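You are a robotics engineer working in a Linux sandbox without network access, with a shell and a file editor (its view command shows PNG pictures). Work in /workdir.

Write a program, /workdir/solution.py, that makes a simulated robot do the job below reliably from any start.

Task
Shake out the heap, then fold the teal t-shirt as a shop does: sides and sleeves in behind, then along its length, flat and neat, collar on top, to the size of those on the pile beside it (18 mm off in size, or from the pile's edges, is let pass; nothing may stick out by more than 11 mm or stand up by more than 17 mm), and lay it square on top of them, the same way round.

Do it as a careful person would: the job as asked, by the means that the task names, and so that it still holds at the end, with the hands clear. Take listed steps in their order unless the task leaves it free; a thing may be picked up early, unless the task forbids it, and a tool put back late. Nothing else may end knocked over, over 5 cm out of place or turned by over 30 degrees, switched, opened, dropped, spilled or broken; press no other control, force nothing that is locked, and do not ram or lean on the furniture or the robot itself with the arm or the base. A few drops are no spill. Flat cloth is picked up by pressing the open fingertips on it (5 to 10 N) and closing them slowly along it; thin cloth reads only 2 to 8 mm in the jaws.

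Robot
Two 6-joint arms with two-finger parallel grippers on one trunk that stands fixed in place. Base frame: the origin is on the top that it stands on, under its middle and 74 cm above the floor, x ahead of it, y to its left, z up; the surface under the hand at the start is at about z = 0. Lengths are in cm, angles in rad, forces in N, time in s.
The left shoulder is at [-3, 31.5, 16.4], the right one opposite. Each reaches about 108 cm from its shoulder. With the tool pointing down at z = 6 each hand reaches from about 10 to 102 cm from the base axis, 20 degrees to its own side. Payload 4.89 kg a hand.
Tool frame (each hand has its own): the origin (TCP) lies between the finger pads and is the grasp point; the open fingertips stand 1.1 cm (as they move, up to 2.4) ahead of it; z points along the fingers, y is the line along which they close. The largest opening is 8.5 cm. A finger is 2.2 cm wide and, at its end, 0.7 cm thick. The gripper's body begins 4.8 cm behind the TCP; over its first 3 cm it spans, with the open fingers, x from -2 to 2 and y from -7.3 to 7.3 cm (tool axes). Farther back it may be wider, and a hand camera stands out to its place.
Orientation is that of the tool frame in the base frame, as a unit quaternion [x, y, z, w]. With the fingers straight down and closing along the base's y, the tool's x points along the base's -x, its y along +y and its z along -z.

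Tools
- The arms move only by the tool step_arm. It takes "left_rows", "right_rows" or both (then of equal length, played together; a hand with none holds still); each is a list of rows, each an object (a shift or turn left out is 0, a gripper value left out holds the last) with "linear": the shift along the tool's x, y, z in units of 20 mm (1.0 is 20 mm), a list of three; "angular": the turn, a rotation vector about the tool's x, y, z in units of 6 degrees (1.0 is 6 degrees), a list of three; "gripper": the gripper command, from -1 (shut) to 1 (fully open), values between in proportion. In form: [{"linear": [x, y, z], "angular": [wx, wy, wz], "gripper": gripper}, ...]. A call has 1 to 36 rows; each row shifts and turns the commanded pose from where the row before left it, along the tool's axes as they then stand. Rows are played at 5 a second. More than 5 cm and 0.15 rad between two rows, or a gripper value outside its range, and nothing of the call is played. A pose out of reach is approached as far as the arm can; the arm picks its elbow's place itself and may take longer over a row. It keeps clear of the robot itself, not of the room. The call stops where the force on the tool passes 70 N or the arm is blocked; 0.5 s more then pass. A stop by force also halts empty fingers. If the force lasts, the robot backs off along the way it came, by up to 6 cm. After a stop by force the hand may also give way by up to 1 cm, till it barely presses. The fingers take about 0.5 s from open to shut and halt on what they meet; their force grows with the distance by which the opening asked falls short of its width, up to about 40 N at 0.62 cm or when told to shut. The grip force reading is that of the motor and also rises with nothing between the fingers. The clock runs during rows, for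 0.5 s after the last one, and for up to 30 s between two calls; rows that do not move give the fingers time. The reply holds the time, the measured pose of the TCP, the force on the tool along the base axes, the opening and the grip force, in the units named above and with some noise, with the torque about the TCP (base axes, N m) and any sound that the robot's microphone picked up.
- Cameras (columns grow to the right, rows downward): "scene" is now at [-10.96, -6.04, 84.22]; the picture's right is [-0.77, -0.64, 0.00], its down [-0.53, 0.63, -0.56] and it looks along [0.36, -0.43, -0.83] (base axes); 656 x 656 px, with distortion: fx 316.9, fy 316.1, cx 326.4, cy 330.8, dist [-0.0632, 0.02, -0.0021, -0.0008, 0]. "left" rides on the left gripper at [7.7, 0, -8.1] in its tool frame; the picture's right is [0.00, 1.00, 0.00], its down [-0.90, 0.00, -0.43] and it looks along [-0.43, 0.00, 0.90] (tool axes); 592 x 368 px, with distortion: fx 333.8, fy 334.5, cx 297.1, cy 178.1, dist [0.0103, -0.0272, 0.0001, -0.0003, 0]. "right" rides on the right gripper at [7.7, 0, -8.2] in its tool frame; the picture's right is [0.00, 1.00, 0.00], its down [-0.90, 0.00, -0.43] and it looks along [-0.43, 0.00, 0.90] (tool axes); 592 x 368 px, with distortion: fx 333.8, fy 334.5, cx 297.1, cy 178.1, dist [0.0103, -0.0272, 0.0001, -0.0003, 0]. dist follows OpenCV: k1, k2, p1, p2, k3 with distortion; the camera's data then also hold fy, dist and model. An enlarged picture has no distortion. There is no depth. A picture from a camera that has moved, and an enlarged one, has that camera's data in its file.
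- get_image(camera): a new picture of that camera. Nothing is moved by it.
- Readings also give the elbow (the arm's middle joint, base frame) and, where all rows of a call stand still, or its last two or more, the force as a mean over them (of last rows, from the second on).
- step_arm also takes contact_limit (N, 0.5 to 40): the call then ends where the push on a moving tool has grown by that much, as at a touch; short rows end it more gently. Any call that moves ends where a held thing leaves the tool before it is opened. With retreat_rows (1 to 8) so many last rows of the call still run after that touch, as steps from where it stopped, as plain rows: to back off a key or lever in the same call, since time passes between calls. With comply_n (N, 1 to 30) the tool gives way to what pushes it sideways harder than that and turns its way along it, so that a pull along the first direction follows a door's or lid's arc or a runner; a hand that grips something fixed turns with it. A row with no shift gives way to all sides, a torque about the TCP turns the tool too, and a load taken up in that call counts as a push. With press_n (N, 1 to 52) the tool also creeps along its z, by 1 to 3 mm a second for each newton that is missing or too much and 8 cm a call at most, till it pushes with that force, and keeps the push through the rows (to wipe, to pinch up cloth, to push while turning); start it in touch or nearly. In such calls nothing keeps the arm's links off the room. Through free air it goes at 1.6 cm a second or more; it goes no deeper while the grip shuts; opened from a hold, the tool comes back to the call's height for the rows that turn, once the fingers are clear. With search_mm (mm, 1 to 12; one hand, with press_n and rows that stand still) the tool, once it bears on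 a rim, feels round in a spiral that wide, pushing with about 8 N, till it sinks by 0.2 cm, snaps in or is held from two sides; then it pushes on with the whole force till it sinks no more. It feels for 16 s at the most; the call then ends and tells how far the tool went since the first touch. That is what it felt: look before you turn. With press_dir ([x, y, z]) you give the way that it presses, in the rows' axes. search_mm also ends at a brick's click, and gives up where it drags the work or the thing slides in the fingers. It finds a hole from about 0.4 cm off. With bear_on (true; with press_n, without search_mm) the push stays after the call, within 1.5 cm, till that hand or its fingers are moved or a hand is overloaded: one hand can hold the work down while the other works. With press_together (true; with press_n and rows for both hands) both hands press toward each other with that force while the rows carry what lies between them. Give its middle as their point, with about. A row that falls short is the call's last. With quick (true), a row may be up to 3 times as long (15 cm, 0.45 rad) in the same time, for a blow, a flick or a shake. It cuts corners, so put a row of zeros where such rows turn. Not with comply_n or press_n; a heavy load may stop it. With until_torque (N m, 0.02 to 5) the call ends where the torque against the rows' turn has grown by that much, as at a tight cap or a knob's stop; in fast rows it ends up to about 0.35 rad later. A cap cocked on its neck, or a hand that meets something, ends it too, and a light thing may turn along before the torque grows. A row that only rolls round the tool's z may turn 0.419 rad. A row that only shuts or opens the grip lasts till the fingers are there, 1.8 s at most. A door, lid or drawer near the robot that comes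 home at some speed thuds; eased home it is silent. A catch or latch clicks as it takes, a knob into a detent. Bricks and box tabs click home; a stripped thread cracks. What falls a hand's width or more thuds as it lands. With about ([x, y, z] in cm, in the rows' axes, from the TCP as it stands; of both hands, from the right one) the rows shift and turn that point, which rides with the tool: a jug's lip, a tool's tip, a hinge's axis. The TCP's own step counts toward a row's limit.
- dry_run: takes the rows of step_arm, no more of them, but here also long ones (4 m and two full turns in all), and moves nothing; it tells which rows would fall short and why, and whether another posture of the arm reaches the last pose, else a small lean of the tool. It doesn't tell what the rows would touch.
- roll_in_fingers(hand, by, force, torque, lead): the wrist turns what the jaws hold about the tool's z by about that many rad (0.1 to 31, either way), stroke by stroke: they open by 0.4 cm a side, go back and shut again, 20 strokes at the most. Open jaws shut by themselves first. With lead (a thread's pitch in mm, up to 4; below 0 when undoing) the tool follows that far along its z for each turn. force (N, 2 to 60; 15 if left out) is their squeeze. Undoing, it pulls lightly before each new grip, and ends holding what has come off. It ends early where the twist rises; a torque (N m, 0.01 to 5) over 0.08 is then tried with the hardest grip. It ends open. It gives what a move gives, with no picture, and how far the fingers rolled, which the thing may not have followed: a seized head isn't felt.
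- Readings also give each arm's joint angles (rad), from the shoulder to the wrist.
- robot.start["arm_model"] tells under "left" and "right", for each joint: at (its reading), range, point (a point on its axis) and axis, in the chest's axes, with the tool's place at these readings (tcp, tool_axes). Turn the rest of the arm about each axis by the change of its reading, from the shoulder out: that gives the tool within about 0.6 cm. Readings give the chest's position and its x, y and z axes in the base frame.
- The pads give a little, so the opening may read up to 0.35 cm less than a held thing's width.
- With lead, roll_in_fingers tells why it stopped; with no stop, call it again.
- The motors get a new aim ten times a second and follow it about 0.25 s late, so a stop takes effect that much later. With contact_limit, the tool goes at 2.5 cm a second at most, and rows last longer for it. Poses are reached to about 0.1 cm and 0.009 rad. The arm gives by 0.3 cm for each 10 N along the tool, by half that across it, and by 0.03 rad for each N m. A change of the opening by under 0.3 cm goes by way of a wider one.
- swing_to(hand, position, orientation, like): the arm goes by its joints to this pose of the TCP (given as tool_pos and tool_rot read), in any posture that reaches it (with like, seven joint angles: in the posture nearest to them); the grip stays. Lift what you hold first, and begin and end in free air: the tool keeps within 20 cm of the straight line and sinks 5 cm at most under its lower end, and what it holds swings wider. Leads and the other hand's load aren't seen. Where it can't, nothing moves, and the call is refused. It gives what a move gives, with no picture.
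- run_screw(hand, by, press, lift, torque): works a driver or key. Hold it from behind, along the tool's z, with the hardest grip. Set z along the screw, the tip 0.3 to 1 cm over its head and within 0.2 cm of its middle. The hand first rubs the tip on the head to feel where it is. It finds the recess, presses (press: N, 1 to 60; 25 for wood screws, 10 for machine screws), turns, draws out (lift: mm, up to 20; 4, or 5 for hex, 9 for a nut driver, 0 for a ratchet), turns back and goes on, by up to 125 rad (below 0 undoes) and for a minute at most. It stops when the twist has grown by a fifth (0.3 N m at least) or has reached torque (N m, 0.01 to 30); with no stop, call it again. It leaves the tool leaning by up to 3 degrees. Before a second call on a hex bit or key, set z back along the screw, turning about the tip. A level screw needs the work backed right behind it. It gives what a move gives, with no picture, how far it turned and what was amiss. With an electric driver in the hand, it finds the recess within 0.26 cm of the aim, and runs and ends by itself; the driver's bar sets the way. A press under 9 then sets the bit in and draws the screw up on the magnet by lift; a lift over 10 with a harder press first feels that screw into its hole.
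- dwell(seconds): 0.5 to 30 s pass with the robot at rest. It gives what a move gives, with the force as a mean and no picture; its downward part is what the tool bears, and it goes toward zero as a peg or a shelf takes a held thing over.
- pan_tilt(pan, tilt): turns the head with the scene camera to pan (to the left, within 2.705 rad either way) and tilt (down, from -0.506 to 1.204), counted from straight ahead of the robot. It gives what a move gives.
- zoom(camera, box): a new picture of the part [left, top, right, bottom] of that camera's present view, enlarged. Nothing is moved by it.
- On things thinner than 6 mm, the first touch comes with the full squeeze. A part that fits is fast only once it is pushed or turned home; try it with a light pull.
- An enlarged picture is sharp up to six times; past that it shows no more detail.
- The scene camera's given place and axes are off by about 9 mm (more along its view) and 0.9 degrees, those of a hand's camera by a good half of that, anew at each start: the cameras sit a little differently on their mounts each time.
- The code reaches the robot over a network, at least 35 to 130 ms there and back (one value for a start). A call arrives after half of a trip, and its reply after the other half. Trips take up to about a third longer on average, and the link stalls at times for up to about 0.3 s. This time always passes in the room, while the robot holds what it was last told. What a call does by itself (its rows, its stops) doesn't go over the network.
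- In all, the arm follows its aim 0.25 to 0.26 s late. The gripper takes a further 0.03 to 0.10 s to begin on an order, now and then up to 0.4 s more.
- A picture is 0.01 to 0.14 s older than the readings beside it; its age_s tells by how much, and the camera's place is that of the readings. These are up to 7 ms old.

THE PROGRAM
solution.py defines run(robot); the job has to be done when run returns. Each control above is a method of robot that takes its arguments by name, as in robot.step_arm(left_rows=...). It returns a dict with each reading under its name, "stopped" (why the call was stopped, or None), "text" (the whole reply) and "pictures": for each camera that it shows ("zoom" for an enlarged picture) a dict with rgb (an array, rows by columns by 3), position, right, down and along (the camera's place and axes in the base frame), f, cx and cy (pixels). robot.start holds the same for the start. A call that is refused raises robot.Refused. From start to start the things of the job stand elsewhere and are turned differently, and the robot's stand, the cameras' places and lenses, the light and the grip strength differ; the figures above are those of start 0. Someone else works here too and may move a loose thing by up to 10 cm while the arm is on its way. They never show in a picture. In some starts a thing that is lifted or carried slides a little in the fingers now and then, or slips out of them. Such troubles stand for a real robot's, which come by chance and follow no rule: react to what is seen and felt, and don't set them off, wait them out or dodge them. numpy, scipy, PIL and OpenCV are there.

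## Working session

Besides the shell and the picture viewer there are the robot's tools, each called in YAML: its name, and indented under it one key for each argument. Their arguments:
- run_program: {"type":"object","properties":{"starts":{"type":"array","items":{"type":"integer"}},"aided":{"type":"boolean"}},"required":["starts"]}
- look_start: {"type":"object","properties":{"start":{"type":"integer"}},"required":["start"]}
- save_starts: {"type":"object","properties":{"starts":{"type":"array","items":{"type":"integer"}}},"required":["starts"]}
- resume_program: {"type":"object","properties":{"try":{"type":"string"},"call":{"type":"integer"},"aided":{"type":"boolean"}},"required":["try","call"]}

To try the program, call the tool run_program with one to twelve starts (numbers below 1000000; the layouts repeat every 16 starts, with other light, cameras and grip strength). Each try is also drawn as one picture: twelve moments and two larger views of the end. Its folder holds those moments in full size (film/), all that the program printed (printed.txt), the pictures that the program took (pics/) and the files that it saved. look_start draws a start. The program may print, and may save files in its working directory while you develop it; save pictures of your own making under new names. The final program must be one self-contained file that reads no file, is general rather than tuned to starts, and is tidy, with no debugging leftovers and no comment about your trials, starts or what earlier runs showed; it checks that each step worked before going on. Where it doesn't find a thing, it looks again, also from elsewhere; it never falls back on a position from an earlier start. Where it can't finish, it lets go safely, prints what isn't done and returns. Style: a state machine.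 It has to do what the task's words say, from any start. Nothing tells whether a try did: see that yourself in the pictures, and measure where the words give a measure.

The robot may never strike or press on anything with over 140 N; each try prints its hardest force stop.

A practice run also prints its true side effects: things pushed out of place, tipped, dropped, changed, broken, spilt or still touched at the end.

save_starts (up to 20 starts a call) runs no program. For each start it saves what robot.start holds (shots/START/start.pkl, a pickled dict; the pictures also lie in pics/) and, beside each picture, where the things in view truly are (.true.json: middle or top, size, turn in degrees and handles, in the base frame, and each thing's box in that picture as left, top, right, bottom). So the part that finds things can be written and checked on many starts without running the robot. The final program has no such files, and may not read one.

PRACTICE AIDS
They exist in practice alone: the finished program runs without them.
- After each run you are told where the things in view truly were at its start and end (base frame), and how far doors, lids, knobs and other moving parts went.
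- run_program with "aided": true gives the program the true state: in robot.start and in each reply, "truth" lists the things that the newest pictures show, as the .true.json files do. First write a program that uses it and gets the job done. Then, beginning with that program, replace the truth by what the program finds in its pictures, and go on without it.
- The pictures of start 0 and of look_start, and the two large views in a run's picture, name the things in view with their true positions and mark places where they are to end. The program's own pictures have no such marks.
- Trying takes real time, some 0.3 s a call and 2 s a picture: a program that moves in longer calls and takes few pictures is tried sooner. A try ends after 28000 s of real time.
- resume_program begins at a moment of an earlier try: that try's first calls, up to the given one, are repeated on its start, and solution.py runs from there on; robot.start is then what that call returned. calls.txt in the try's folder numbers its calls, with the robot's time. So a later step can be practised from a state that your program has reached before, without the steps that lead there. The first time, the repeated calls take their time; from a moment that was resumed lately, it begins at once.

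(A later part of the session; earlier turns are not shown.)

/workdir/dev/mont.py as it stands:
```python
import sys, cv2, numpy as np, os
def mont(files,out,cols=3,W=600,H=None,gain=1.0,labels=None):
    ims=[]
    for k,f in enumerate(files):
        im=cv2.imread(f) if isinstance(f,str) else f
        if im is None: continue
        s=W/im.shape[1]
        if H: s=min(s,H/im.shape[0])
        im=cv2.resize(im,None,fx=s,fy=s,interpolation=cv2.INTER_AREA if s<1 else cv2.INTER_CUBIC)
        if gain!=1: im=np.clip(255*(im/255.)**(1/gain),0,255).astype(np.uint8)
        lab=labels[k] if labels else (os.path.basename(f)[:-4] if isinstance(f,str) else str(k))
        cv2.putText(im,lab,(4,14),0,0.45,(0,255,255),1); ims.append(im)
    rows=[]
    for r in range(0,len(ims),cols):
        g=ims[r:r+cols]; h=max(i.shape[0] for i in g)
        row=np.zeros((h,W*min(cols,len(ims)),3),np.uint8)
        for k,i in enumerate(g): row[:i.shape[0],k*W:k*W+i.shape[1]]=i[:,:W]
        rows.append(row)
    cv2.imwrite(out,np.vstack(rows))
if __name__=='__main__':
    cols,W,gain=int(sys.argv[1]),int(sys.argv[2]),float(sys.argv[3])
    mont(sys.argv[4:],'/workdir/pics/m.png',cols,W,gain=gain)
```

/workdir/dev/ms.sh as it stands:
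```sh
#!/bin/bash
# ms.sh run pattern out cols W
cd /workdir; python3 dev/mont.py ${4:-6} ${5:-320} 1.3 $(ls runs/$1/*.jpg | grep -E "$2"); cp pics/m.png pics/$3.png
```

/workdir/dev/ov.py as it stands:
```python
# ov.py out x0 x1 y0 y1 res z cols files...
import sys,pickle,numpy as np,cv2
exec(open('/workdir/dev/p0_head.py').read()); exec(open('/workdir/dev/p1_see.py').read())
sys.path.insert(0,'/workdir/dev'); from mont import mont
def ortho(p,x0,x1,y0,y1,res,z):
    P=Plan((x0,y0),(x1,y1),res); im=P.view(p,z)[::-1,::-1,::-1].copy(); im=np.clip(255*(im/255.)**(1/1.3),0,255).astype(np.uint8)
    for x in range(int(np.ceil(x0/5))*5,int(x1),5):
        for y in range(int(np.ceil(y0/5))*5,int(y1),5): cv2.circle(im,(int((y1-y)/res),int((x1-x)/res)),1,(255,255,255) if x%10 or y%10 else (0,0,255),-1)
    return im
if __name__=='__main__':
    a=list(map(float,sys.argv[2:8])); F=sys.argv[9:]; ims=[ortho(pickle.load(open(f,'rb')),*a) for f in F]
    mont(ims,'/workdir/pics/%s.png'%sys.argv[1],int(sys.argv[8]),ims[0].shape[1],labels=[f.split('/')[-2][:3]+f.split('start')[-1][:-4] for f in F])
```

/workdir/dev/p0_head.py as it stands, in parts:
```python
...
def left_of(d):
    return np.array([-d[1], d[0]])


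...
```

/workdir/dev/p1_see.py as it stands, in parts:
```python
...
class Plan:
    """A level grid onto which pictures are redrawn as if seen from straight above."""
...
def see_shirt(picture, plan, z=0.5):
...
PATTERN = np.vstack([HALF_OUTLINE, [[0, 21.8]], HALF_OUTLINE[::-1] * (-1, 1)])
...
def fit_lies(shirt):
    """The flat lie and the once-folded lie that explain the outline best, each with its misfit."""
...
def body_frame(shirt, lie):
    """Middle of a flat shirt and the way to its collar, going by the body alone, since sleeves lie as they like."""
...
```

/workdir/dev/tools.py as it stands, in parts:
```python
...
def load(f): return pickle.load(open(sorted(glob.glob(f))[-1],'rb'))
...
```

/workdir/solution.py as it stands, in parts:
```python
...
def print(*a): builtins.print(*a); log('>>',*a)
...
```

```bash
cd /workdir; R=runs/019_start; python3 dev/ov.py a 8 68 -30 30 0.125 0.6 4 ${R}5/040_inspect_s.pkl ${R}5/043_overview_s.pkl ${R}6/037_inspect_s.pkl ${R}6/040_overview_s.pkl ${R}12/032_inspect_s.pkl ${R}12/035_overview_s.pkl ${R}12/038_overview_s.pkl ${R}12/041_overview_s.pkl
```

```text
(no output)
```

View /workdir/pics/a.png

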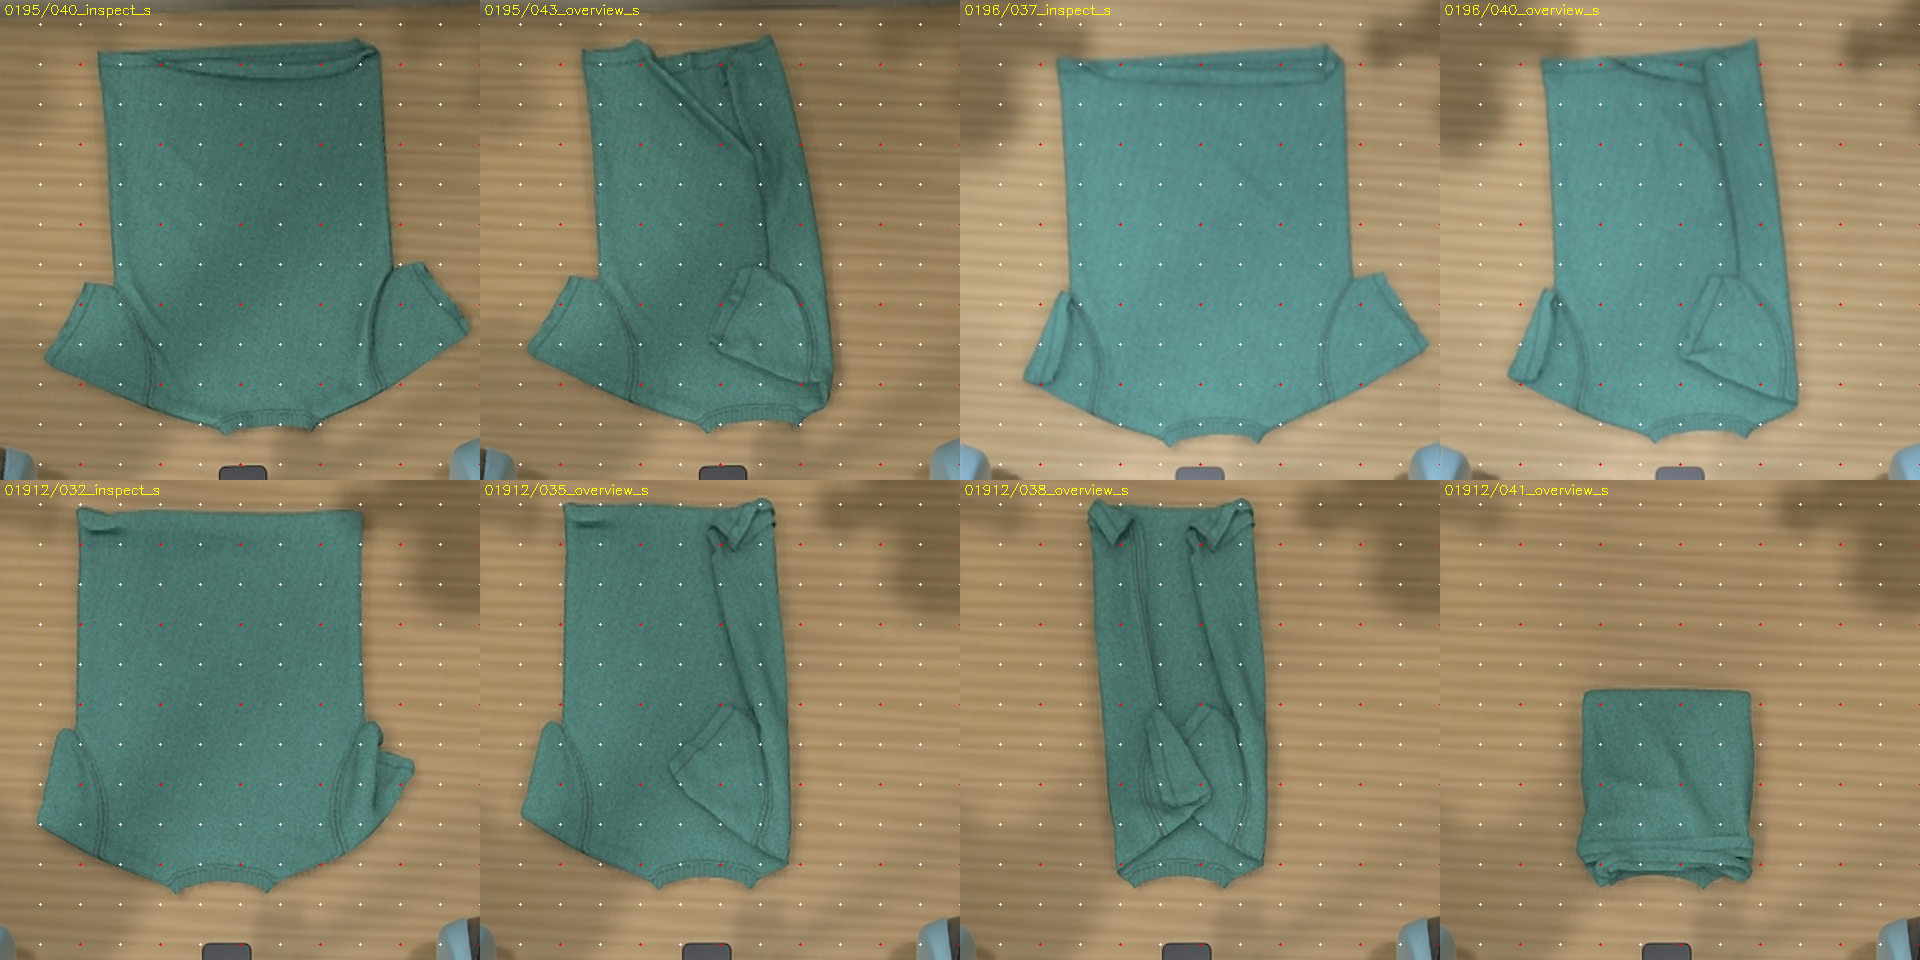

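```bash
cd /workdir; nproc; sed -n 106,146p runs/019_start12/log.txt | cut -c1-200; echo ...; sed -n 186,222p runs/019_start12/log.txt | cut -c1-200
```

```text
2
   pic 024_inspect_s #75
>>   misfit flat 2.24, folded once 0.08
#76 pinch<take_pair t 123.8 r930 | 24.8 19.8 14.0 F -0.2 0.4 -0.4 o8.52 g0 | 24.8 -11.7 14.0 F -0.8 -0.5 -0.3 o8.52 g0
   pic 025_aim_l #77
  - aim left [-0.4 -2. ] 0.13
   pic 026_aim_r #78
  - aim right [-1.  -1.6] 0.12
#79 pinch<take_pair t 125.7 r937 | 25.1 17.7 0.3 F -0.4 0.8 0.7 o3.65 g0 | 24.4 -13.3 0.2 F 0.5 0.5 0.8 o3.54 g0
#80 pinch<take_pair t 127.3 r951 | 26.8 17.7 0.3 F -3.0 -1.1 9.0 o0.35 g40 | 26.1 -13.3 0.2 F -5.7 -2.1 26.4 o0.4 g40
>> 127 s: spread
#81 spread<run t 130.0 r984 | 36.2 13.3 55.4 F 0.4 0.2 -1.1 o0.35 g40 | 36.2 -13.3 55.6 F -0.1 -0.4 -0.9 o0.4 g40
#82 spread<run t 132.5 r1005 | 36.2 17.0 55.4 F 0.1 -2.9 -1.0 o0.35 g40 | 35.9 -17.1 55.5 F 0.1 2.8 0.0 o0.4 g40
    ! stopped in row 10 (left hand): the force on the tool changed by as much as was asked; the commanded pose now lies on the row's line, as far along as the tool got
#83 shake<spread t 135.2 r1027 | 36.1 16.5 55.8 F -0.4 -1.4 -0.2 o0.34 g40 | 35.9 -16.7 55.8 F 0.3 1.9 -1.2 o0.4 g40
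   pic 027_spread_s #84
  - spread hem width 33.01 front True
#85 release<lay_across t 139.4 r1075 | 52.2 -13.4 0.9 F -0.9 -0.3 1.4 o0.33 g40 | 19.3 -14.2 1.2 F 1.9 0.4 -0.1 o0.35 g40
#86 release<lay_across t 142.3 r1092 | 52.4 -17.5 8.7 F -0.9 -0.1 0.2 o2.99 g0 | 19.4 -18.0 9.3 F -0.6 -0.7 0.1 o2.95 g0
#87 park<lay_across t 145.9 r1095 | 46.0 20.1 42.0 F -0.3 -0.8 0.0 o8.53 g0 | 45.8 -20.1 42.0 F -0.2 -0.1 0.7 o8.5 g0
>> 146 s: change_hands
   pic 028_overview_s #88
#89 pinch<take_pair t 148.4 r1099 | 21.4 -16.9 13.6 F -0.5 0.7 0.3 o8.53 g0 | 53.3 -16.4 14.0 F -0.1 0.3 -0.1 o8.5 g0
   pic 029_aim_l #90
  - aim left [-0.6 -0.8] 0.09
   pic 030_aim_r #91
  - aim right [-1.2 -1.2] 0.15
#92 pinch<take_pair t 150.3 r1106 | 20.8 -16.8 0.1 F -1.4 -0.2 4.2 o3.57 g0 | 52.2 -16.9 0.4 F 0.4 0.1 0.8 o3.58 g0
#93 pinch<take_pair t 152.4 r1128 | 20.8 -15.2 0.2 F -0.9 -1.0 8.0 o0.71 g7 | 52.2 -15.2 0.4 F 0.2 -2.3 8.0 o0.4 g40
#94 pinch<take_pair t 154.1 r1145 | 20.8 -15.2 0.3 F 0.4 -0.2 0.6 o0.47 g24 | 52.2 -15.2 0.5 F 0.1 -1.7 2.1 o0.4 g40
>> 154 s: spread
#95 spread<run t 156.4 r1178 | 36.0 13.0 55.7 F 0.6 -0.1 -1.0 o0.42 g24 | 36.0 -13.7 55.5 F 0.6 -0.1 -0.9 o0.4 g40
#96 spread<run t 158.8 r1201 | 36.1 16.5 55.7 F 0.2 -2.6 -0.2 o0.42 g24 | 36.0 -17.0 55.4 F 0.1 2.0 -0.5 o0.4 g40
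    ! stopped in row 9 (left hand): the force on the tool changed by as much as was asked; the commanded pose now lies on the row's line, as far along as the tool got
#97 shake<spread t 161.5 r1230 | 35.7 16.4 55.5 F -0.4 -0.7 0.2 o0.42 g24 | 36.0 -16.1 55.6 F 1.1 1.0 0.0 o0.4 g40
   pic 031_spread_s #98
  - spread hem width 32.48 front False
#99 release<lay_ahead t 165.7 r1278 | 56.8 16.3 1.3 F 0.7 0.8 0.4 o0.42 g40 | 56.7 -16.2 1.1 F 0.8 0.3 -0.2 o0.39 g39
#100 release<lay_ahead t 167.9 r1296 | 61.8 16.2 9.2 F 0.5 -0.3 -0.3 o3.02 g0 | 61.8 -16.4 9.1 F 0.5 0.5 0.0 o2.97 g0
#101 park<lay_ahead t 169.7 r1299 | 45.9 20.1 42.1 F -0.2 0.5 -0.8 o8.51 g0 | 45.9 -20.1 42.0 F 0.8 0.0 -0.5 o8.47 g0
>> 170 s: inspect
   pic 032_inspect_s #102
...
   pic 041_overview_s #129
>>   folded shirt: 20.9 x 24.2 at (29.2, 1.6) heading 179, bulge 0.3
>> 214 s: fetch_pile
#130 picture_from_above<close_look t 216.1 r1587 | 12.6 -76.0 29.6 F 0.5 -0.9 0.7 o8.46 g0
   pic 042_above_r #131
>>   pile: 20.2 x 22.9 at (10.7, -76.0) heading -3, bulge 0.2
#132 drag<slide_pile t 217.4 r1590 | 16.3 -76.0 5.6 F 0.1 0.2 0.4 o7.99 g0
#133 drag<slide_pile t 219.3 r1592 | 16.4 -76.0 3.3 F 0.2 1.0 0.3 o7.99 g0
    ! stopped in row 4 (right hand): the force on the tool changed by as much as was asked; the commanded pose now lies on the row's line, as far along as the tool got
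#134 drag<slide_pile t 227.1 r1605 | 44.0 -22.0 2.4 F 0.1 -11.6 28.2 o8.32 g15
#135 drag<slide_pile t 228.1 r1607 | 43.7 -21.6 8.4 F 1.1 0.3 -0.9 o8.5 g0
#136 picture_from_above<measure t 229.8 r1609 | 37.5 -23.5 29.0 F -0.4 0.5 0.1 o8.5 g0
   pic 043_above_r #137
#138 picture_from_above<measure t 232.5 r1612 | 37.5 -19.5 28.9 F -0.3 -0.6 -0.1 o8.5 g0
   pic 044_above_r #139
>>   pile: 20.1 x 22.9 at (39.0, -22.6) heading -1, bulge 0.3
#140 park<fetch_pile t 234.6 r1616 | 46.2 20.0 41.7 F 0.7 0.3 -0.2 o8.53 g0 | 45.5 -19.6 40.9 F 0.9 -0.3 -0.3 o8.5 g0
>> 235 s: stack
   pic 045_overview_s #141
>>   folded shirt: 20.9 x 24.2 at (29.2, 1.6) heading 179, bulge 0.4
#142 pinch<stack t 236.6 r1619 | 17.1 10.4 13.9 F 0.2 0.0 0.0 o8.53 g0 | 17.4 -6.1 12.7 F 0.6 -0.1 -0.3 o8.5 g0
   pic 046_aim_l #143
  - aim left [ 0.2 -2. ] 0.15
   pic 047_aim_r #144
  - aim right [-0.4 -1.6] 0.21
#145 pinch<stack t 238.4 r1632 | 18.5 8.3 0.9 F -0.8 0.8 3.0 o4.53 g0 | 18.9 -7.7 0.3 F 4.3 -0.9 14.4 o5.44 g5
#146 pinch<stack t 240.5 r1672 | 20.5 8.2 0.9 F -1.7 -0.4 5.8 o0.29 g40 | 21.1 -7.7 0.8 F -3.6 -0.5 22.4 o0.51 g28
#147 stack<run t 244.3 r1742 | 26.1 -14.3 27.7 F 0.2 -0.1 -0.5 o0.29 g40 | 26.3 -30.3 27.4 F -0.4 -0.2 -0.8 o0.47 g26
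#148 release<stack t 246.7 r1778 | 46.8 -14.7 5.6 F -0.2 1.1 0.3 o0.29 g40 | 47.1 -30.8 5.5 F -1.1 -0.1 0.9 o0.47 g26
#149 release<stack t 249.6 r1803 | 51.9 -14.7 13.5 F 0.2 -0.2 0.3 o3.01 g0 | 52.1 -30.9 13.6 F -0.5 -0.1 -0.5 o2.99 g0
#150 park<stack t 251.4 r1805 | 46.3 20.1 41.6 F -0.4 0.4 0.2 o8.48 g0 | 45.7 -20.2 41.6 F -0.2 -0.4 0.5 o8.49 g0
>> 251 s: check_stack
#151 picture_from_above<measure t 253.0 r1806 | 38.9 -24.7 29.4 F -0.6 -0.4 -0.2 o8.49 g0
   pic 048_above_r #152
#153 picture_from_above<measure t 255.6 r1810 | 38.9 -20.7 29.4 F 0.5 -0.6 0.3 o8.49 g0
   pic 049_above_r #154
>>   on the pile: 17.3 x 37.3 at (36.2, -19.4) heading -30, bulge 2.3
```

```bash
cd /workdir; cat dev/m9.py; cat dev/mock.py | head -120
```

```text
import os,sys; os.makedirs('/tmp/mk',exist_ok=True); os.chdir('/tmp/mk'); os.system('rm -f *.jpg *.pkl')
exec(open('/workdir/dev/mock.py').read()); exec(open('/workdir/solution.py').read())
exec(open('/workdir/dev/arm.py').read(),G:={})
CASES={'a':dict(heap=(37,-28),pile=(17.6,-60.3,8),wall=72,side=-80),'b':dict(heap=(26,0),pile=(-2,-22,20),wall=62,side=-52),'c':dict(heap=(27,-42),pile=(11,-76,-17),wall=66,side=-95),'d':dict(heap=(29,-26),pile=(23,-64,-6),wall=66,side=-83)}
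W=dict(CASES[sys.argv[1]]); W['pile']=np.array(W['pile'],float); W.update(z=2,planet=None,front=[True,False],hang=False)
t=np.linspace(0,2*np.pi,30,endpoint=False); blob=np.c_[10*np.cos(t),10*np.sin(t)]; blob[22]*=1.4; W['shirt']=[blob+W['heap']]
def rect(c,a,w,l): return np.array([c+turned(np.array([i*l/2,j*w/2]),np.radians(a)) for i,j in((1,1),(1,-1),(-1,-1),(-1,1))])
def lie(q):
    P=np.vstack([np.linspace(a,b,20,endpoint=False) for a,b in zip(PATTERN,np.roll(PATTERN,-1,0))]); w,d=laid(np.array(q,float),P); n=turned(X,q[3])
    raw=turned(P,q[2])+q[:2]; return [raw-np.minimum(d,0)[:,None]*n, w-np.maximum(d,0)[:,None]*n]
ref=pickle.load(open('/workdir/runs/017_start13/001_flat_s.pkl','rb')); st=dict(pickle.load(open('/workdir/shots/0/start.pkl','rb')),text='',stopped=None)
full=pickle.load(open('/workdir/runs/007_start13/01_start.pkl','rb'))
def pics(cam,box):
    if cam=='scene': p={k:v for k,v in (ref if box else full).items() if k not in('truth','read')}; p['dist']=None; H,Wd=p['rgb'].shape[:2]
    else:
        x,R=M.P[cam]; p=dict(position=x+R@[7.7,0,-8.15],right=R@[0,1,0],down=R@[-.903,0,-.43],along=R@[-.43,0,.903],f=334.,cx=297.,cy=178.); H,Wd=368,592
    u,v=np.meshgrid(np.arange(Wd),np.arange(H)); d=((u-p['cx'])/p['f'])[...,None]*p['right']+((v-p['cy'])/p.get('fy',p['f']))[...,None]*p['down']+p['along']
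    P=p['position']+d*(-p['position'][2]/np.minimum(d[...,2],-1e-3))[...,None]
    im=np.empty((H,Wd,3),np.uint8); im[:]=(170,150,116); im[(P[...,0]<W['wall'])&(P[...,1]>W['side'])&(P[...,1]<75)]=(190,150,98)
    def fill(poly,z,c):
        Q=np.c_[poly,np.full(len(poly),z)]-p['position']; zz=np.maximum(Q@p['along'],2)
        uv=np.c_[p['f']*(Q@p['right'])/zz+p['cx'],p.get('fy',p['f'])*(Q@p['down'])/zz+p['cy']]
        if (Q@p['along']).min()>2: cv2.fillPoly(im,[np.round(uv*16).astype(np.int32)],c,shift=4)
    c,a=W['pile'][:2],W['pile'][2]; fill(rect(c,a,21,23.7),3.1,(185,108,50)); fill(rect(c+7*toward(a),a,8,0.6),4.1,(150,88,40))
    for poly in W['shirt']: fill(poly,W['z'],(66,110,98))
    if W['planet'] is not None and not(box and box[1]==20): fill(blob*.25+W['planet'],W['z'],(200,165,60))
    if box and box[1]==20 and W['hang']: fill(blob*.25+W['shirt'][0].mean(0),W['z'],(200,165,60))
    return dict(p,rgb=im)
M=Mock(st,pics); _out=M.out; Q={'left':G['L'].at.copy(),'right':G['Rr'].at.copy()}; done=[0]
def out():
    worst={}
    for T in M.trace[done[0]:]:
        pts={}
        for A in(G['L'],G['Rr']):
            x,R=T[A.h]; q,e=A.ik(x,R,Q[A.h],25); Q[A.h]=q; _,_,P,Ax=A.fk(q); g=3.9+3.4*M.o[A.h+'_opening']/8.5 if 0 else 6.4+.9*M.o[A.h+'_opening']/8.5
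            n=Ax[1]*np.sign(Ax[1]@(P[5]-P[0])); hv=lambda p:p-n*(n@(p-P[0]))
            balls=[(hv(P[2])+13.8*n,6.5),(hv(P[2]),6),(hv(P[3]),5),(P[5],5),(x-18*R[:,2],4.5),(x+R@[7.7,0,-8.2],2),(x+R@[0,g-1,-7],1),(x+R@[0,1-g,-7],1)]
            bad={'ik':0.3-e,'wall':min(W['wall']-b[0]-r for b,r in balls)-.5,'side':min(b[1]-r-W['side'] for b,r in balls)-.5,'q6':(3.0-abs(q[5]))*57,'cam':x[2]+(R@[7.7,0,-8.2])[2]-6.5,'rad':np.linalg.norm(P[5][:2]-P[0][:2])-22.5}
            for k,v in bad.items():
                if v<0 and v<worst.get((A.h,k),(0,))[0]: worst[A.h,k]=(round(v,1),x.round(0))
            seg=lambda a,b,r,nm:[(a+(b-a)*t,r,nm) for t in np.linspace(0,1,7)]
            sh=np.r_[P[0][:2],16.3]; pts[A.h]=seg(sh,sh+14*n,6.3,'hous')+seg(sh+13.8*n,hv(P[2])+13.8*n,5.5,'upper')+seg(hv(P[2]),hv(P[3]),4.5,'fore')+seg(P[5],x-9*R[:,2],4.3,'wrist')+seg(x-9*R[:,2],x,2,'fing')+[(balls[5][0],2.3,'cam'),(*balls[6],'kn'),(*balls[7],'kn')]
            mast=seg(np.array([-1,0,0.]),np.array([-6,0,60.]),4,'mast')+seg(np.array([-1,0,12.]),np.array([4,0,12.]),3,'plate')
            v=min((np.linalg.norm(a-b)-r-s_-.5,m,k) for a,r,m in pts[A.h][21:] for b,s_,k in mast+pts[A.h][:14])
            if v[0]<0 and v[0]<worst.get((A.h,'self'),(0,))[0]: worst[A.h,'self']=(round(v[0],1),v[1:],x.round(0))
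        Lp,Rp=(np.array([np.r_[a,r] for a,r,_ in pts[h]]) for h in HANDS); D=np.linalg.norm(Lp[:,None,:3]-Rp[:,:3],axis=-1)-Lp[:,3:]-Rp[:,3]-1; i,j=np.unravel_index(D.argmin(),D.shape)
        if D.min()<worst.get(('both','gap'),(0,))[0]: worst['both','gap']=(round(D.min(),1),pts['left'][i][2],pts['right'][j][2],T['left'][0].round(0),T['right'][0].round(0))
    for k,v in worst.items(): log('XX',_D.get('state'),*k,*v)
    done[0]=len(M.trace)
    for h in Q: M.o[h+'_joint angles']=list(np.insert(Q[h],2,0))
    return _out()
M.out=out; _step=M.step_arm
def step(contact_limit=None,**k):
    if contact_limit:
        n=len(k.get('left_rows') or k['right_rows']); keep=3 if 'left_rows' not in k else int(n*.55)
        k={a:v[:keep] for a,v in k.items()}
    return _step(**k)
M.step_arm=step
def after(cls,name,f):
    g=getattr(cls,name)
    def h(s,*a,**k):
        _D['state']=name; r=g(s,*a,**k); f(s,*a); return r
    h.__name__=name; setattr(cls,name,h)
def line(s):
    sd=SIDE[s.holder]; y=s.worker.at[s.holder][1]; W.update(z=.5,shirt=[np.array([[36,y],[44,y-sd*28],[37,y-sd*44],[28,y-sd*30]])])
after(Job,'shake_out',line)
def ahead(s,y,w,drop,hem):
    far=s.worker.wall
    if hem: W.update(planet=None,shirt=lie([min(57,far-9.5)+2.5-23,0,np.pi/2,0,-200]))
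    elif s.hanging[0]=='corners': dx=min(53,far-11)-53; W['shirt']=lie([49.1+dx,y,.95,-3.12,-53.24-dx])
    else: dx=min(53,far-11)-54; W['shirt']=lie([41.9+dx,y,4.66,3.08,-54.27-dx]); W['hang']=True
after(Job,'lay_ahead',ahead)
def across(s,drop): x=min(36,s.worker.wall-26.5); W.update(shirt=lie([x,6.5,0,0,-200]),planet=np.array([x,13.5]),hang=False)
after(Job,'lay_across',across)
after(Job,'slide_pile',lambda s,g:W.update(pile=np.array([*g,0])))
_rel=Worker.release
def rel(s,*a):
    _rel(s,*a); J=_D['job']; nm=[f for f in(sys._getframe(1).f_code.co_name,)][0]
    if nm=='fold_side':
        P=np.vstack([np.linspace(a,b,20,endpoint=False) for a,b in zip(PATTERN,np.roll(PATTERN,-1,0))]); W.setdefault('c',J.centre.copy()); P=turned(P,np.pi/2)+W['c']
        P[:,1]=np.maximum(P[:,1],-10.6)
        if W.get('one'): P[:,1]=np.minimum(P[:,1],10.6)
        W.update(shirt=[P],one=True,z=.8)
    if nm=='fold_length': P=W['shirt'][0].copy(); P[:,0]=np.minimum(P[:,0],W['c'][0]+1.3); W.update(shirt=[P],z=1.3)
    if nm=='stack': W.update(shirt=[rect(W['pile'][:2],0,21.2,24.3)],z=5.3,planet=W['pile'][:2]-[5,0])
Worker.release=rel
def pushed(s,hand,a,b,an):
    W['pile'][:2]+=b-a; W.update(shirt=[rect(W['pile'][:2],0,21.2,24.3)],planet=W['pile'][:2]-[5,0])
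after(Worker,'push',pushed)
for n in('survey','pick_up','take_far_corner','spread','inspect','fold_first_side','fold_second_side','fold_length','fetch_pile','stack','check_stack','clear_table','change_hands'): after(Job,n,lambda *a:0)
builtins.print,_p=(lambda *a,**k:_p(*a,**k) if k else None),builtins.print
MOST_VISITS.update(recover=1,spread=5)
try: run(M)
finally: _p(''.join(l for l in open('log.txt') if l.startswith(('>>','XX','  - flat','  - spread'))))
# dry check of a program against a kinematic stand-in that replays saved pictures
import sys, os, pickle, glob, numpy as np
from scipy.spatial.transform import Rotation as Rot
class Mock:
    class Refused(Exception): pass
    def __init__(s,start,pics,truth=None):
        s.start=dict(start); s.o={k:v for k,v in start.items() if k not in('pictures','arm_model')}; s.pics=pics
        if truth: s.start['truth']=truth
        s.P={h:(np.array(start[h+'_tool_pos']),Rot.from_quat(start[h+'_tool_rot']).as_matrix()) for h in('left','right')}; s.trace=[]
    def out(s):
        for h,(p,R) in s.P.items(): s.o[h+'_tool_pos']=p.round(2).tolist(); s.o[h+'_tool_rot']=Rot.from_matrix(R).as_quat().tolist()
        return dict(s.o,pictures={})
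    def step_arm(s,left_rows=None,right_rows=None,quick=False,**k):
        n=len(left_rows or right_rows); assert 1<=n<=36
        for i in range(n):
            for h,rows in(('left',left_rows),('right',right_rows)):
                if not rows: continue
                assert len(rows)==n; r=rows[i]; l=np.array(r.get('linear',[0,0,0]))*2; a=np.array(r.get('angular',[0,0,0]))*np.radians(6)
                assert np.linalg.norm(l)<=5*(3 if quick else 1)+1e-6 and np.linalg.norm(a)<=.15*(3 if quick else 1)+1e-6,(l,a,quick)
                if 'gripper' in r: assert -1<=r['gripper']<=1; s.o[h+'_opening']=max(0.4,(r['gripper']+1)*4.25); s.o[h+'_grip_force']=25
                p,R=s.P[h]; s.P[h]=(p+R@l,R@Rot.from_rotvec(a).as_matrix())
            s.trace.append(dict(s.P))
        s.o['time_s']=round(s.o['time_s']+n*.2+.7,1); return s.out()
    def pan_tilt(s,**k): return s.out()
    dwell=pan_tilt
    def get_image(s,camera): return dict(s.out(),pictures={camera:s.pics(camera,None)})
    def zoom(s,camera,box): return dict(s.out(),pictures={'zoom':s.pics(camera,box)})
```

```bash
cd /workdir; python3 - <<'E'
import pickle,glob
for f in ['042_above_r','043_above_r','044_above_r','048_above_r']:
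    p=pickle.load(open('runs/019_start12/%s.pkl'%f,'rb'))
    print(f,[{k:v for k,v in t.items() if k!='box'} for t in p['truth']] if isinstance(p['truth'],list) else p['truth'])
E
grep -ln "press_n=2" runs/*/solution.py | tr '\n' ' '; dev/ms.sh 019_start12 '04[234]_above|04[67]_aim|048_' a 3 592
```

```text
042_above_r [{'name': 'teal t-shirt', 'centre': [29.4, -0.2, 1.2], 'corners': [[39.8, 9.9, 1.4], [16.6, 8.4, 0.2], [17.1, -10.0, 2.6], [39.5, -10.2, 1.7]], 'top_z': 3.5}, {'name': 'folded orange t-shirt', 'centre': [11.4, -75.8, 3.1], 'size': [21.5, 24.4, 2.1], 'yaw': -94.0, 'tilt': 0, 'foot_top_z': [2.1, 4.1]}, {'name': 'folded grey t-shirt', 'centre': [12.3, -77.0, 1.0], 'size': [21.5, 24.4, 2.1], 'yaw': -96.0, 'tilt': 0, 'foot_top_z': [-0.2, 2.2]}]
043_above_r [{'name': 'teal t-shirt', 'centre': [29.4, -0.2, 1.2], 'corners': [[39.8, 9.9, 1.4], [16.6, 8.4, 0.2], [17.1, -10.0, 2.6], [39.5, -10.2, 1.7]], 'top_z': 3.5}, {'name': 'folded orange t-shirt', 'centre': [39.0, -22.3, 3.1], 'size': [21.5, 24.4, 2.1], 'yaw': -92.0, 'tilt': 0, 'foot_top_z': [2.1, 4.1]}, {'name': 'folded grey t-shirt', 'centre': [36.4, -23.3, 1.0], 'size': [21.5, 24.4, 2.1], 'yaw': -95.0, 'tilt': 0, 'foot_top_z': [-0.2, 2.2]}]
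044_above_r [{'name': 'teal t-shirt', 'centre': [29.4, -0.2, 1.2], 'corners': [[39.8, 9.9, 1.4], [16.6, 8.4, 0.2], [17.1, -10.0, 2.6], [39.5, -10.2, 1.7]], 'top_z': 3.5}, {'name': 'folded orange t-shirt', 'centre': [39.0, -22.3, 3.1], 'size': [21.5, 24.4, 2.1], 'yaw': -92.0, 'tilt': 0, 'foot_top_z': [2.1, 4.1]}, {'name': 'folded grey t-shirt', 'centre': [36.4, -23.3, 1.0], 'size': [21.5, 24.4, 2.1], 'yaw': -95.0, 'tilt': 0, 'foot_top_z': [-0.2, 2.2]}]
048_above_r [{'name': 'teal t-shirt', 'centre': [33.5, -17.2, 4.2], 'corners': [[28.2, 1.3, 0.2], [15.8, -10.1, 0.5], [46.4, -33.6, 4.9], [50.5, -17.0, 4.9]], 'top_z': 9.7}, {'name': 'folded orange t-shirt', 'centre': [39.0, -22.3, 3.1], 'size': [21.5, 24.4, 2.1], 'yaw': -92.0, 'tilt': 0, 'foot_top_z': [2.1, 4.1]}, {'name': 'folded grey t-shirt', 'centre': [36.4, -23.3, 1.0], 'size': [21.5, 24.4, 2.1], 'yaw': -95.0, 'tilt': 0, 'foot_top_z': [-0.2, 2.2]}]
runs/019_start0/solution.py runs/019_start12/solution.py runs/019_start5/solution.py runs/019_start6/solution.py 
```

View /workdir/pics/a.png

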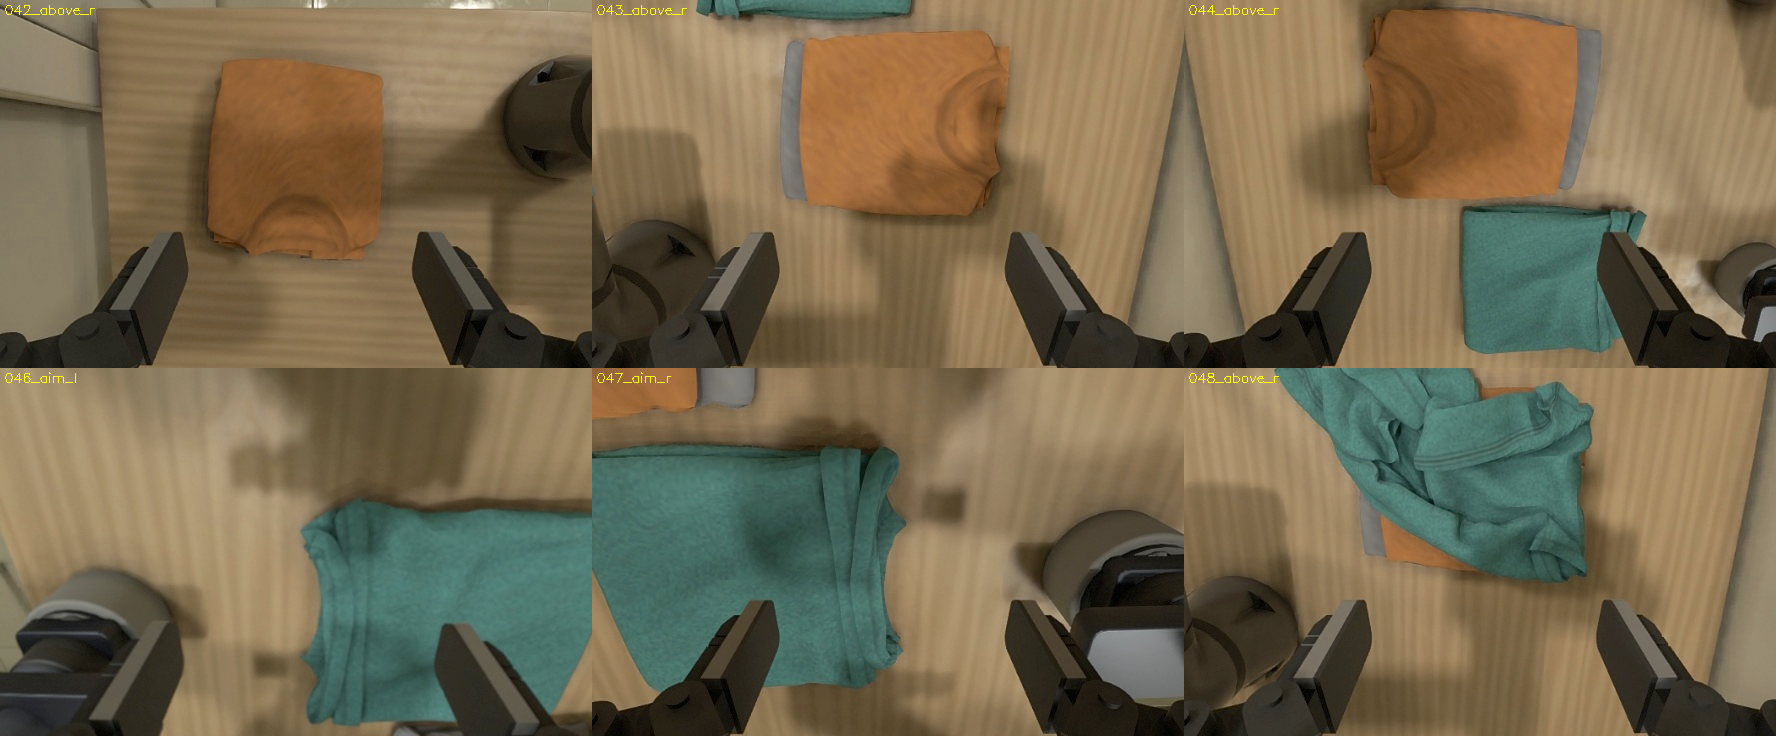

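```bash
cd /workdir; sed -n 56,64p runs/007_start13/calls.txt | cut -c1-160; echo; sed -n 72,77p runs/019_start12/calls.txt | cut -c1-160; head -30 dev/e11.py | cut -c1-200; R=runs/019_start; python3 dev/ov.py a 8 68 -30 30 0.125 0.6 4 ${R}12/024_inspect_s.pkl ${R}12/028_overview_s.pkl ${R}5/036_inspect_s.pkl ${R}6/033_inspect_s.pkl
```

```text
56 120.1 s step_arm
57 122.7 s step_arm
58 122.8 s zoom
59 126.6 s step_arm
60 126.6 s zoom
61 130.0 s step_arm
62 130.1 s zoom
63 133.7 s step_arm
64 133.7 s get_image

72 116.9 s step_arm
73 119.2 s step_arm
74 120.8 s step_arm
75 120.8 s zoom
76 123.8 s step_arm
77 123.9 s get_image
import re
def can(a,seq):
    keep=dict(a.at); marks=[]
    for T in seq: a.to(T,step=14,turn=0.45); marks.append(len(a.rows))
    rows=a.rows; a.rows=[]; a.at=keep
    t=a.robot.dry_run(**{h+'_rows':[r.get(h,{}) for r in rows] for h in HANDS})['text']
    t=' '.join(l for l in t.split('\n') if not l.startswith(('left_','right_','chest','head','time','left joints allow','right joints allow')))
    t=re.sub(r'; (no clear|another)[^)]*\)',')',t).replace('hand would fall short: row','').replace('the arm would meet','').replace(' and 0.0 rad','')
    return 'OK' if 'every row' in t else '%s %s'%(marks,t[:170])
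def run(robot):
    a=Arms(robot); a.fast(PARK).go()
    for y0 in(0,6):
      for h in HANDS:
        s=SIDE[h]; o=OTHER[h]
        for name,near,far,yn,yf,ln,lf in[('opp',o,h,0,0,0,0),('opp',o,h,s*180,0,0,0),('opp',o,h,s*180,0,15,0),('same',h,o,-s*180,0,20,0),('same',h,o,0,0,20,0),('same',h,o,-s*180,0,30,0)]:
            P=lambda un,uf,z:{near:pose((20,y0+s*un),z,yn,(ln,0)),far:pose((52,y0+s*uf),z,yf,(lf,0))}
            seq=[{near:pose((30,SIDE[near]*15),25,yn/2),far:pose((52,SIDE[far]*15),25,yf)},P(25,17,14),P(25,17,0),P(10,10,10),P(-3,5,1.5),P(-8,0,1.5),P(-8,0,10)]
            log(y0,h,name,yn,ln,can(a,seq))
      seq=[{h:pose((x,y0+SIDE[h]*8),z,-SIDE[h]*90) for h in HANDS} for x,z in[(54,14),(54,0),(33,18),(12,2),(7,2),(7,10),(10,14),(10,0),(25,28)]]
      log(y0,'length',can(a,seq))
```

View /workdir/pics/a.png

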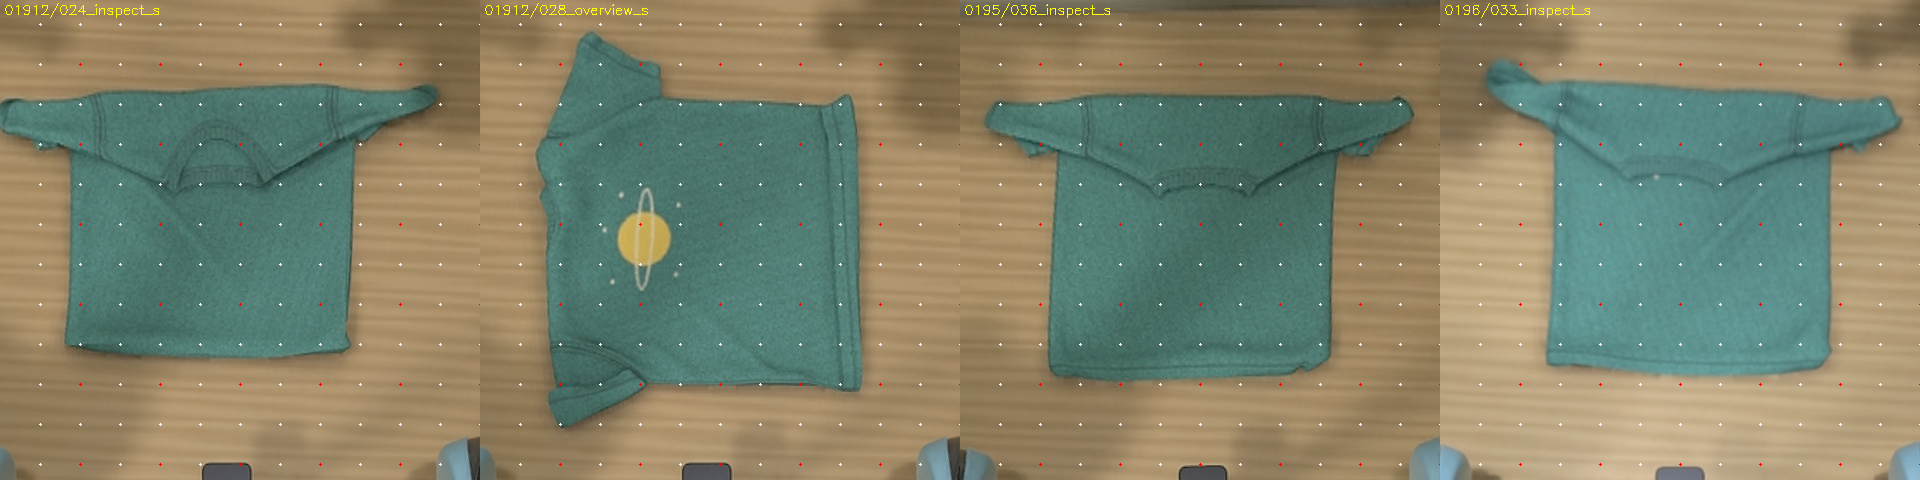

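```bash
cd /workdir; cat > dev/t2.py <<'E'
import sys,pickle,glob,numpy as np,cv2
exec(open('/workdir/dev/p0_head.py').read()); exec(open('/workdir/dev/p1_see.py').read())
sys.path.insert(0,'/workdir/dev'); from mont import mont
np.set_printoptions(precision=1,suppress=True,linewidth=200)
T=Plan((2,-48),(70,48),0.15); im=np.full((900,1000,3),255,np.uint8)
px=lambda uv:np.round(np.c_[500+uv[:,0]*16,450-uv[:,1]*16]).astype(np.int32)
for f,c in [('019_start5/040_inspect_s',(255,0,0)),('019_start6/037_inspect_s',(0,160,0)),('019_start12/032_inspect_s',(0,0,255)),('017_start13/001_flat_s',(200,0,200))]:
    p=pickle.load(open('runs/%s.pkl'%f,'rb')); p.setdefault('cast',np.zeros(2)); s=see_shirt(p,T,0.4); (m,l),_=fit_lies(s); ce,ax=body_frame(s,l)
    uv=np.c_[(s.outline-ce)@-left_of(ax),(s.outline-ce)@ax]; cv2.polylines(im,[px(uv)],True,c,1)
    t=[t for t in p['truth'] if 'teal' in t['name']][0]; C=np.array(t['corners']); print(f,round(m,2),t['top_z'],C.ravel(),np.linalg.norm(C-np.roll(C,1,0),axis=1),'\n   uv',np.c_[(C[:,:2]-ce)@-left_of(ax),(C[:,:2]-ce)@ax].ravel())
cv2.polylines(im,[px(PATTERN)],True,(0,0,0),2)
for u in range(-30,31,2):
    for v in range(-26,27,2): cv2.circle(im,tuple(px(np.array([[u,v]]))[0]),2 if u%10==0 and v%10==0 else 1,(90,90,90),-1)
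cv2.imwrite('pics/a.png',im)
E
python3 dev/t2.py
```

```text
019_start5/040_inspect_s 0.14 2.0 [ 61.4  17.    1.6  22.8  24.1   0.4  25.6 -28.5   0.7  60.9 -18.1   0.8] [35.1 39.3 52.7 36.8] 
   uv [ 17.2 -23.8  26.3  14.4 -26.4  14.3 -17.8 -21.5]
019_start6/037_inspect_s 0.2 2.4 [ 60.3  17.8   1.   20.7  22.1   0.2  23.9 -27.7   0.5  61.1 -16.8   0.9] [34.6 39.8 49.9 38.8] 
   uv [ 18.  -23.7  24.2  15.6 -25.7  14.8 -16.6 -22.9]
019_start12/032_inspect_s 0.24 3.0 [ 24.4  23.5   0.7  22.7 -17.4   0.7  61.7 -16.5   0.8  63.3  17.6   0.7] [39.3 40.9 39.  34.1] 
   uv [ 21.1  16.2 -19.8  17.9 -19.  -21.1  15.1 -22.7]
017_start13/001_flat_s 0.28 3.3 [ 46.9  24.2   0.8   9.   16.4   0.2   9.9 -16.6   0.5  47.9 -22.9   0.4] [47.1 38.7 33.  38.5] 
   uv [-20.6  16.2 -15.9 -22.2  17.  -24.   26.5  13.3]
```

View /workdir/pics/a.png

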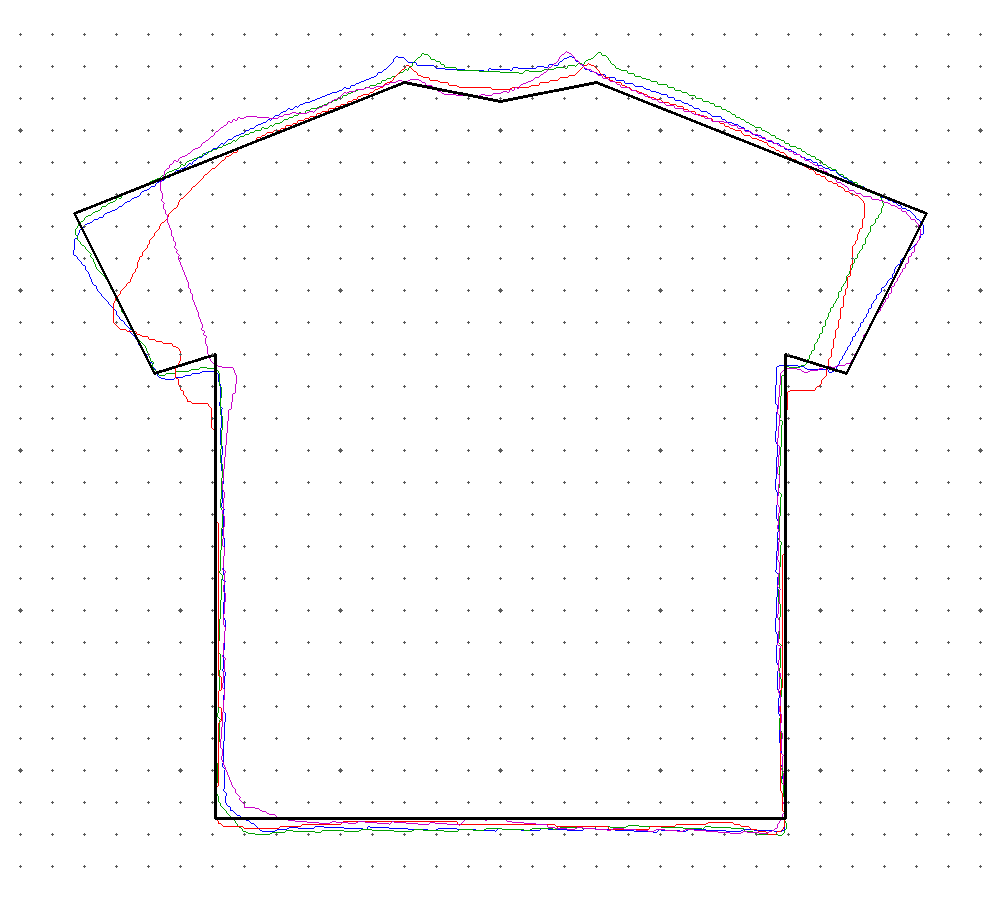

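```bash
cd /workdir; cat > dev/t3.py <<'E'
import sys,pickle; sys.argv=sys.argv[:1]; sys.path.insert(0,'/workdir/dev'); from ov import *
import json
a=pickle.load(open('runs/013_start10/001_truth_s.pkl','rb')); b=pickle.load(open('runs/019_start6/003_views_s.pkl','rb'))
print(a['position'],a['along'],a['rgb'].shape)
ims=[ortho(a,-70,30,-90,0,0.2,-74),ortho(a,-25,75,-90,0,0.2,0),ortho(b,-70,30,-120,-30,0.2,-74),ortho(b,-25,75,-120,-30,0.2,0)]
mont(ims,'pics/a.png',4,450)
E
python3 dev/t3.py; python3 dev/m9.py b 2>&1 | grep XX | cut -c1-130 | sort -k5,5n | head -30
```

```text
[-10.21  -1.79  82.63] [ 0.3475 -0.1071 -0.9316] (656, 656, 3)
XX fold_length right side -11.6 [ 7. -8. 20.]
XX survey right side -10.0 [  0. -19.  32.]
XX slide_pile right side -9.8 [  1. -18.  24.]
XX inspect right side -9.7 [ 15. -12.  16.]
XX push right side -9.7 [  1. -19.  32.]
XX stack right side -9.5 [ 17. -10.  22.]
XX survey right side -8.9 [ 44. -49.  39.]
XX push right side -8.2 [  5. -19.  34.]
XX inspect right side -8.1 [ 15. -12.  13.]
XX fold_length right side -7.9 [ 7. -8. 13.]
XX spread right side -7.5 [ 20. -12.  19.]
XX stack right side -7.2 [10. -8. 13.]
XX fold_second_side right side -6.7 [ 24. -14.  23.]
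XX inspect right side -6.1 [ 22. -13.  16.]
XX pick_up right side -5.9 [ 25. -13.  22.]
XX lay_across right side -5.8 [ 20. -17.  20.]
XX lay_ahead right side -5.7 [ 11. -15.  45.]
XX pick_up right side -5.0 [ 25. -13.  18.]
XX spread right side -4.9 [ 27. -14.  24.]
XX inspect right side -4.6 [ 22. -12.  13.]
XX stack right side -4.3 [22. -8. 18.]
XX check_stack right side -3.6 [ 35. -27.  32.]
XX slide_pile right side -3.6 [ 35. -27.  32.]
XX fold_length right side -3.4 [21. -8. 15.]
XX slide_pile right side -2.9 [  3. -17.   7.]
XX fold_second_side right side -2.5 [19. -7. 13.]
XX lay_across right side -2.5 [23.  2. 50.]
XX lay_across right side -2.4 [ 20. -17.  11.]
XX check_stack right side -2.3 [ 35. -27.  32.]
XX slide_pile right side -2.3 [ 35. -27.  32.]
```

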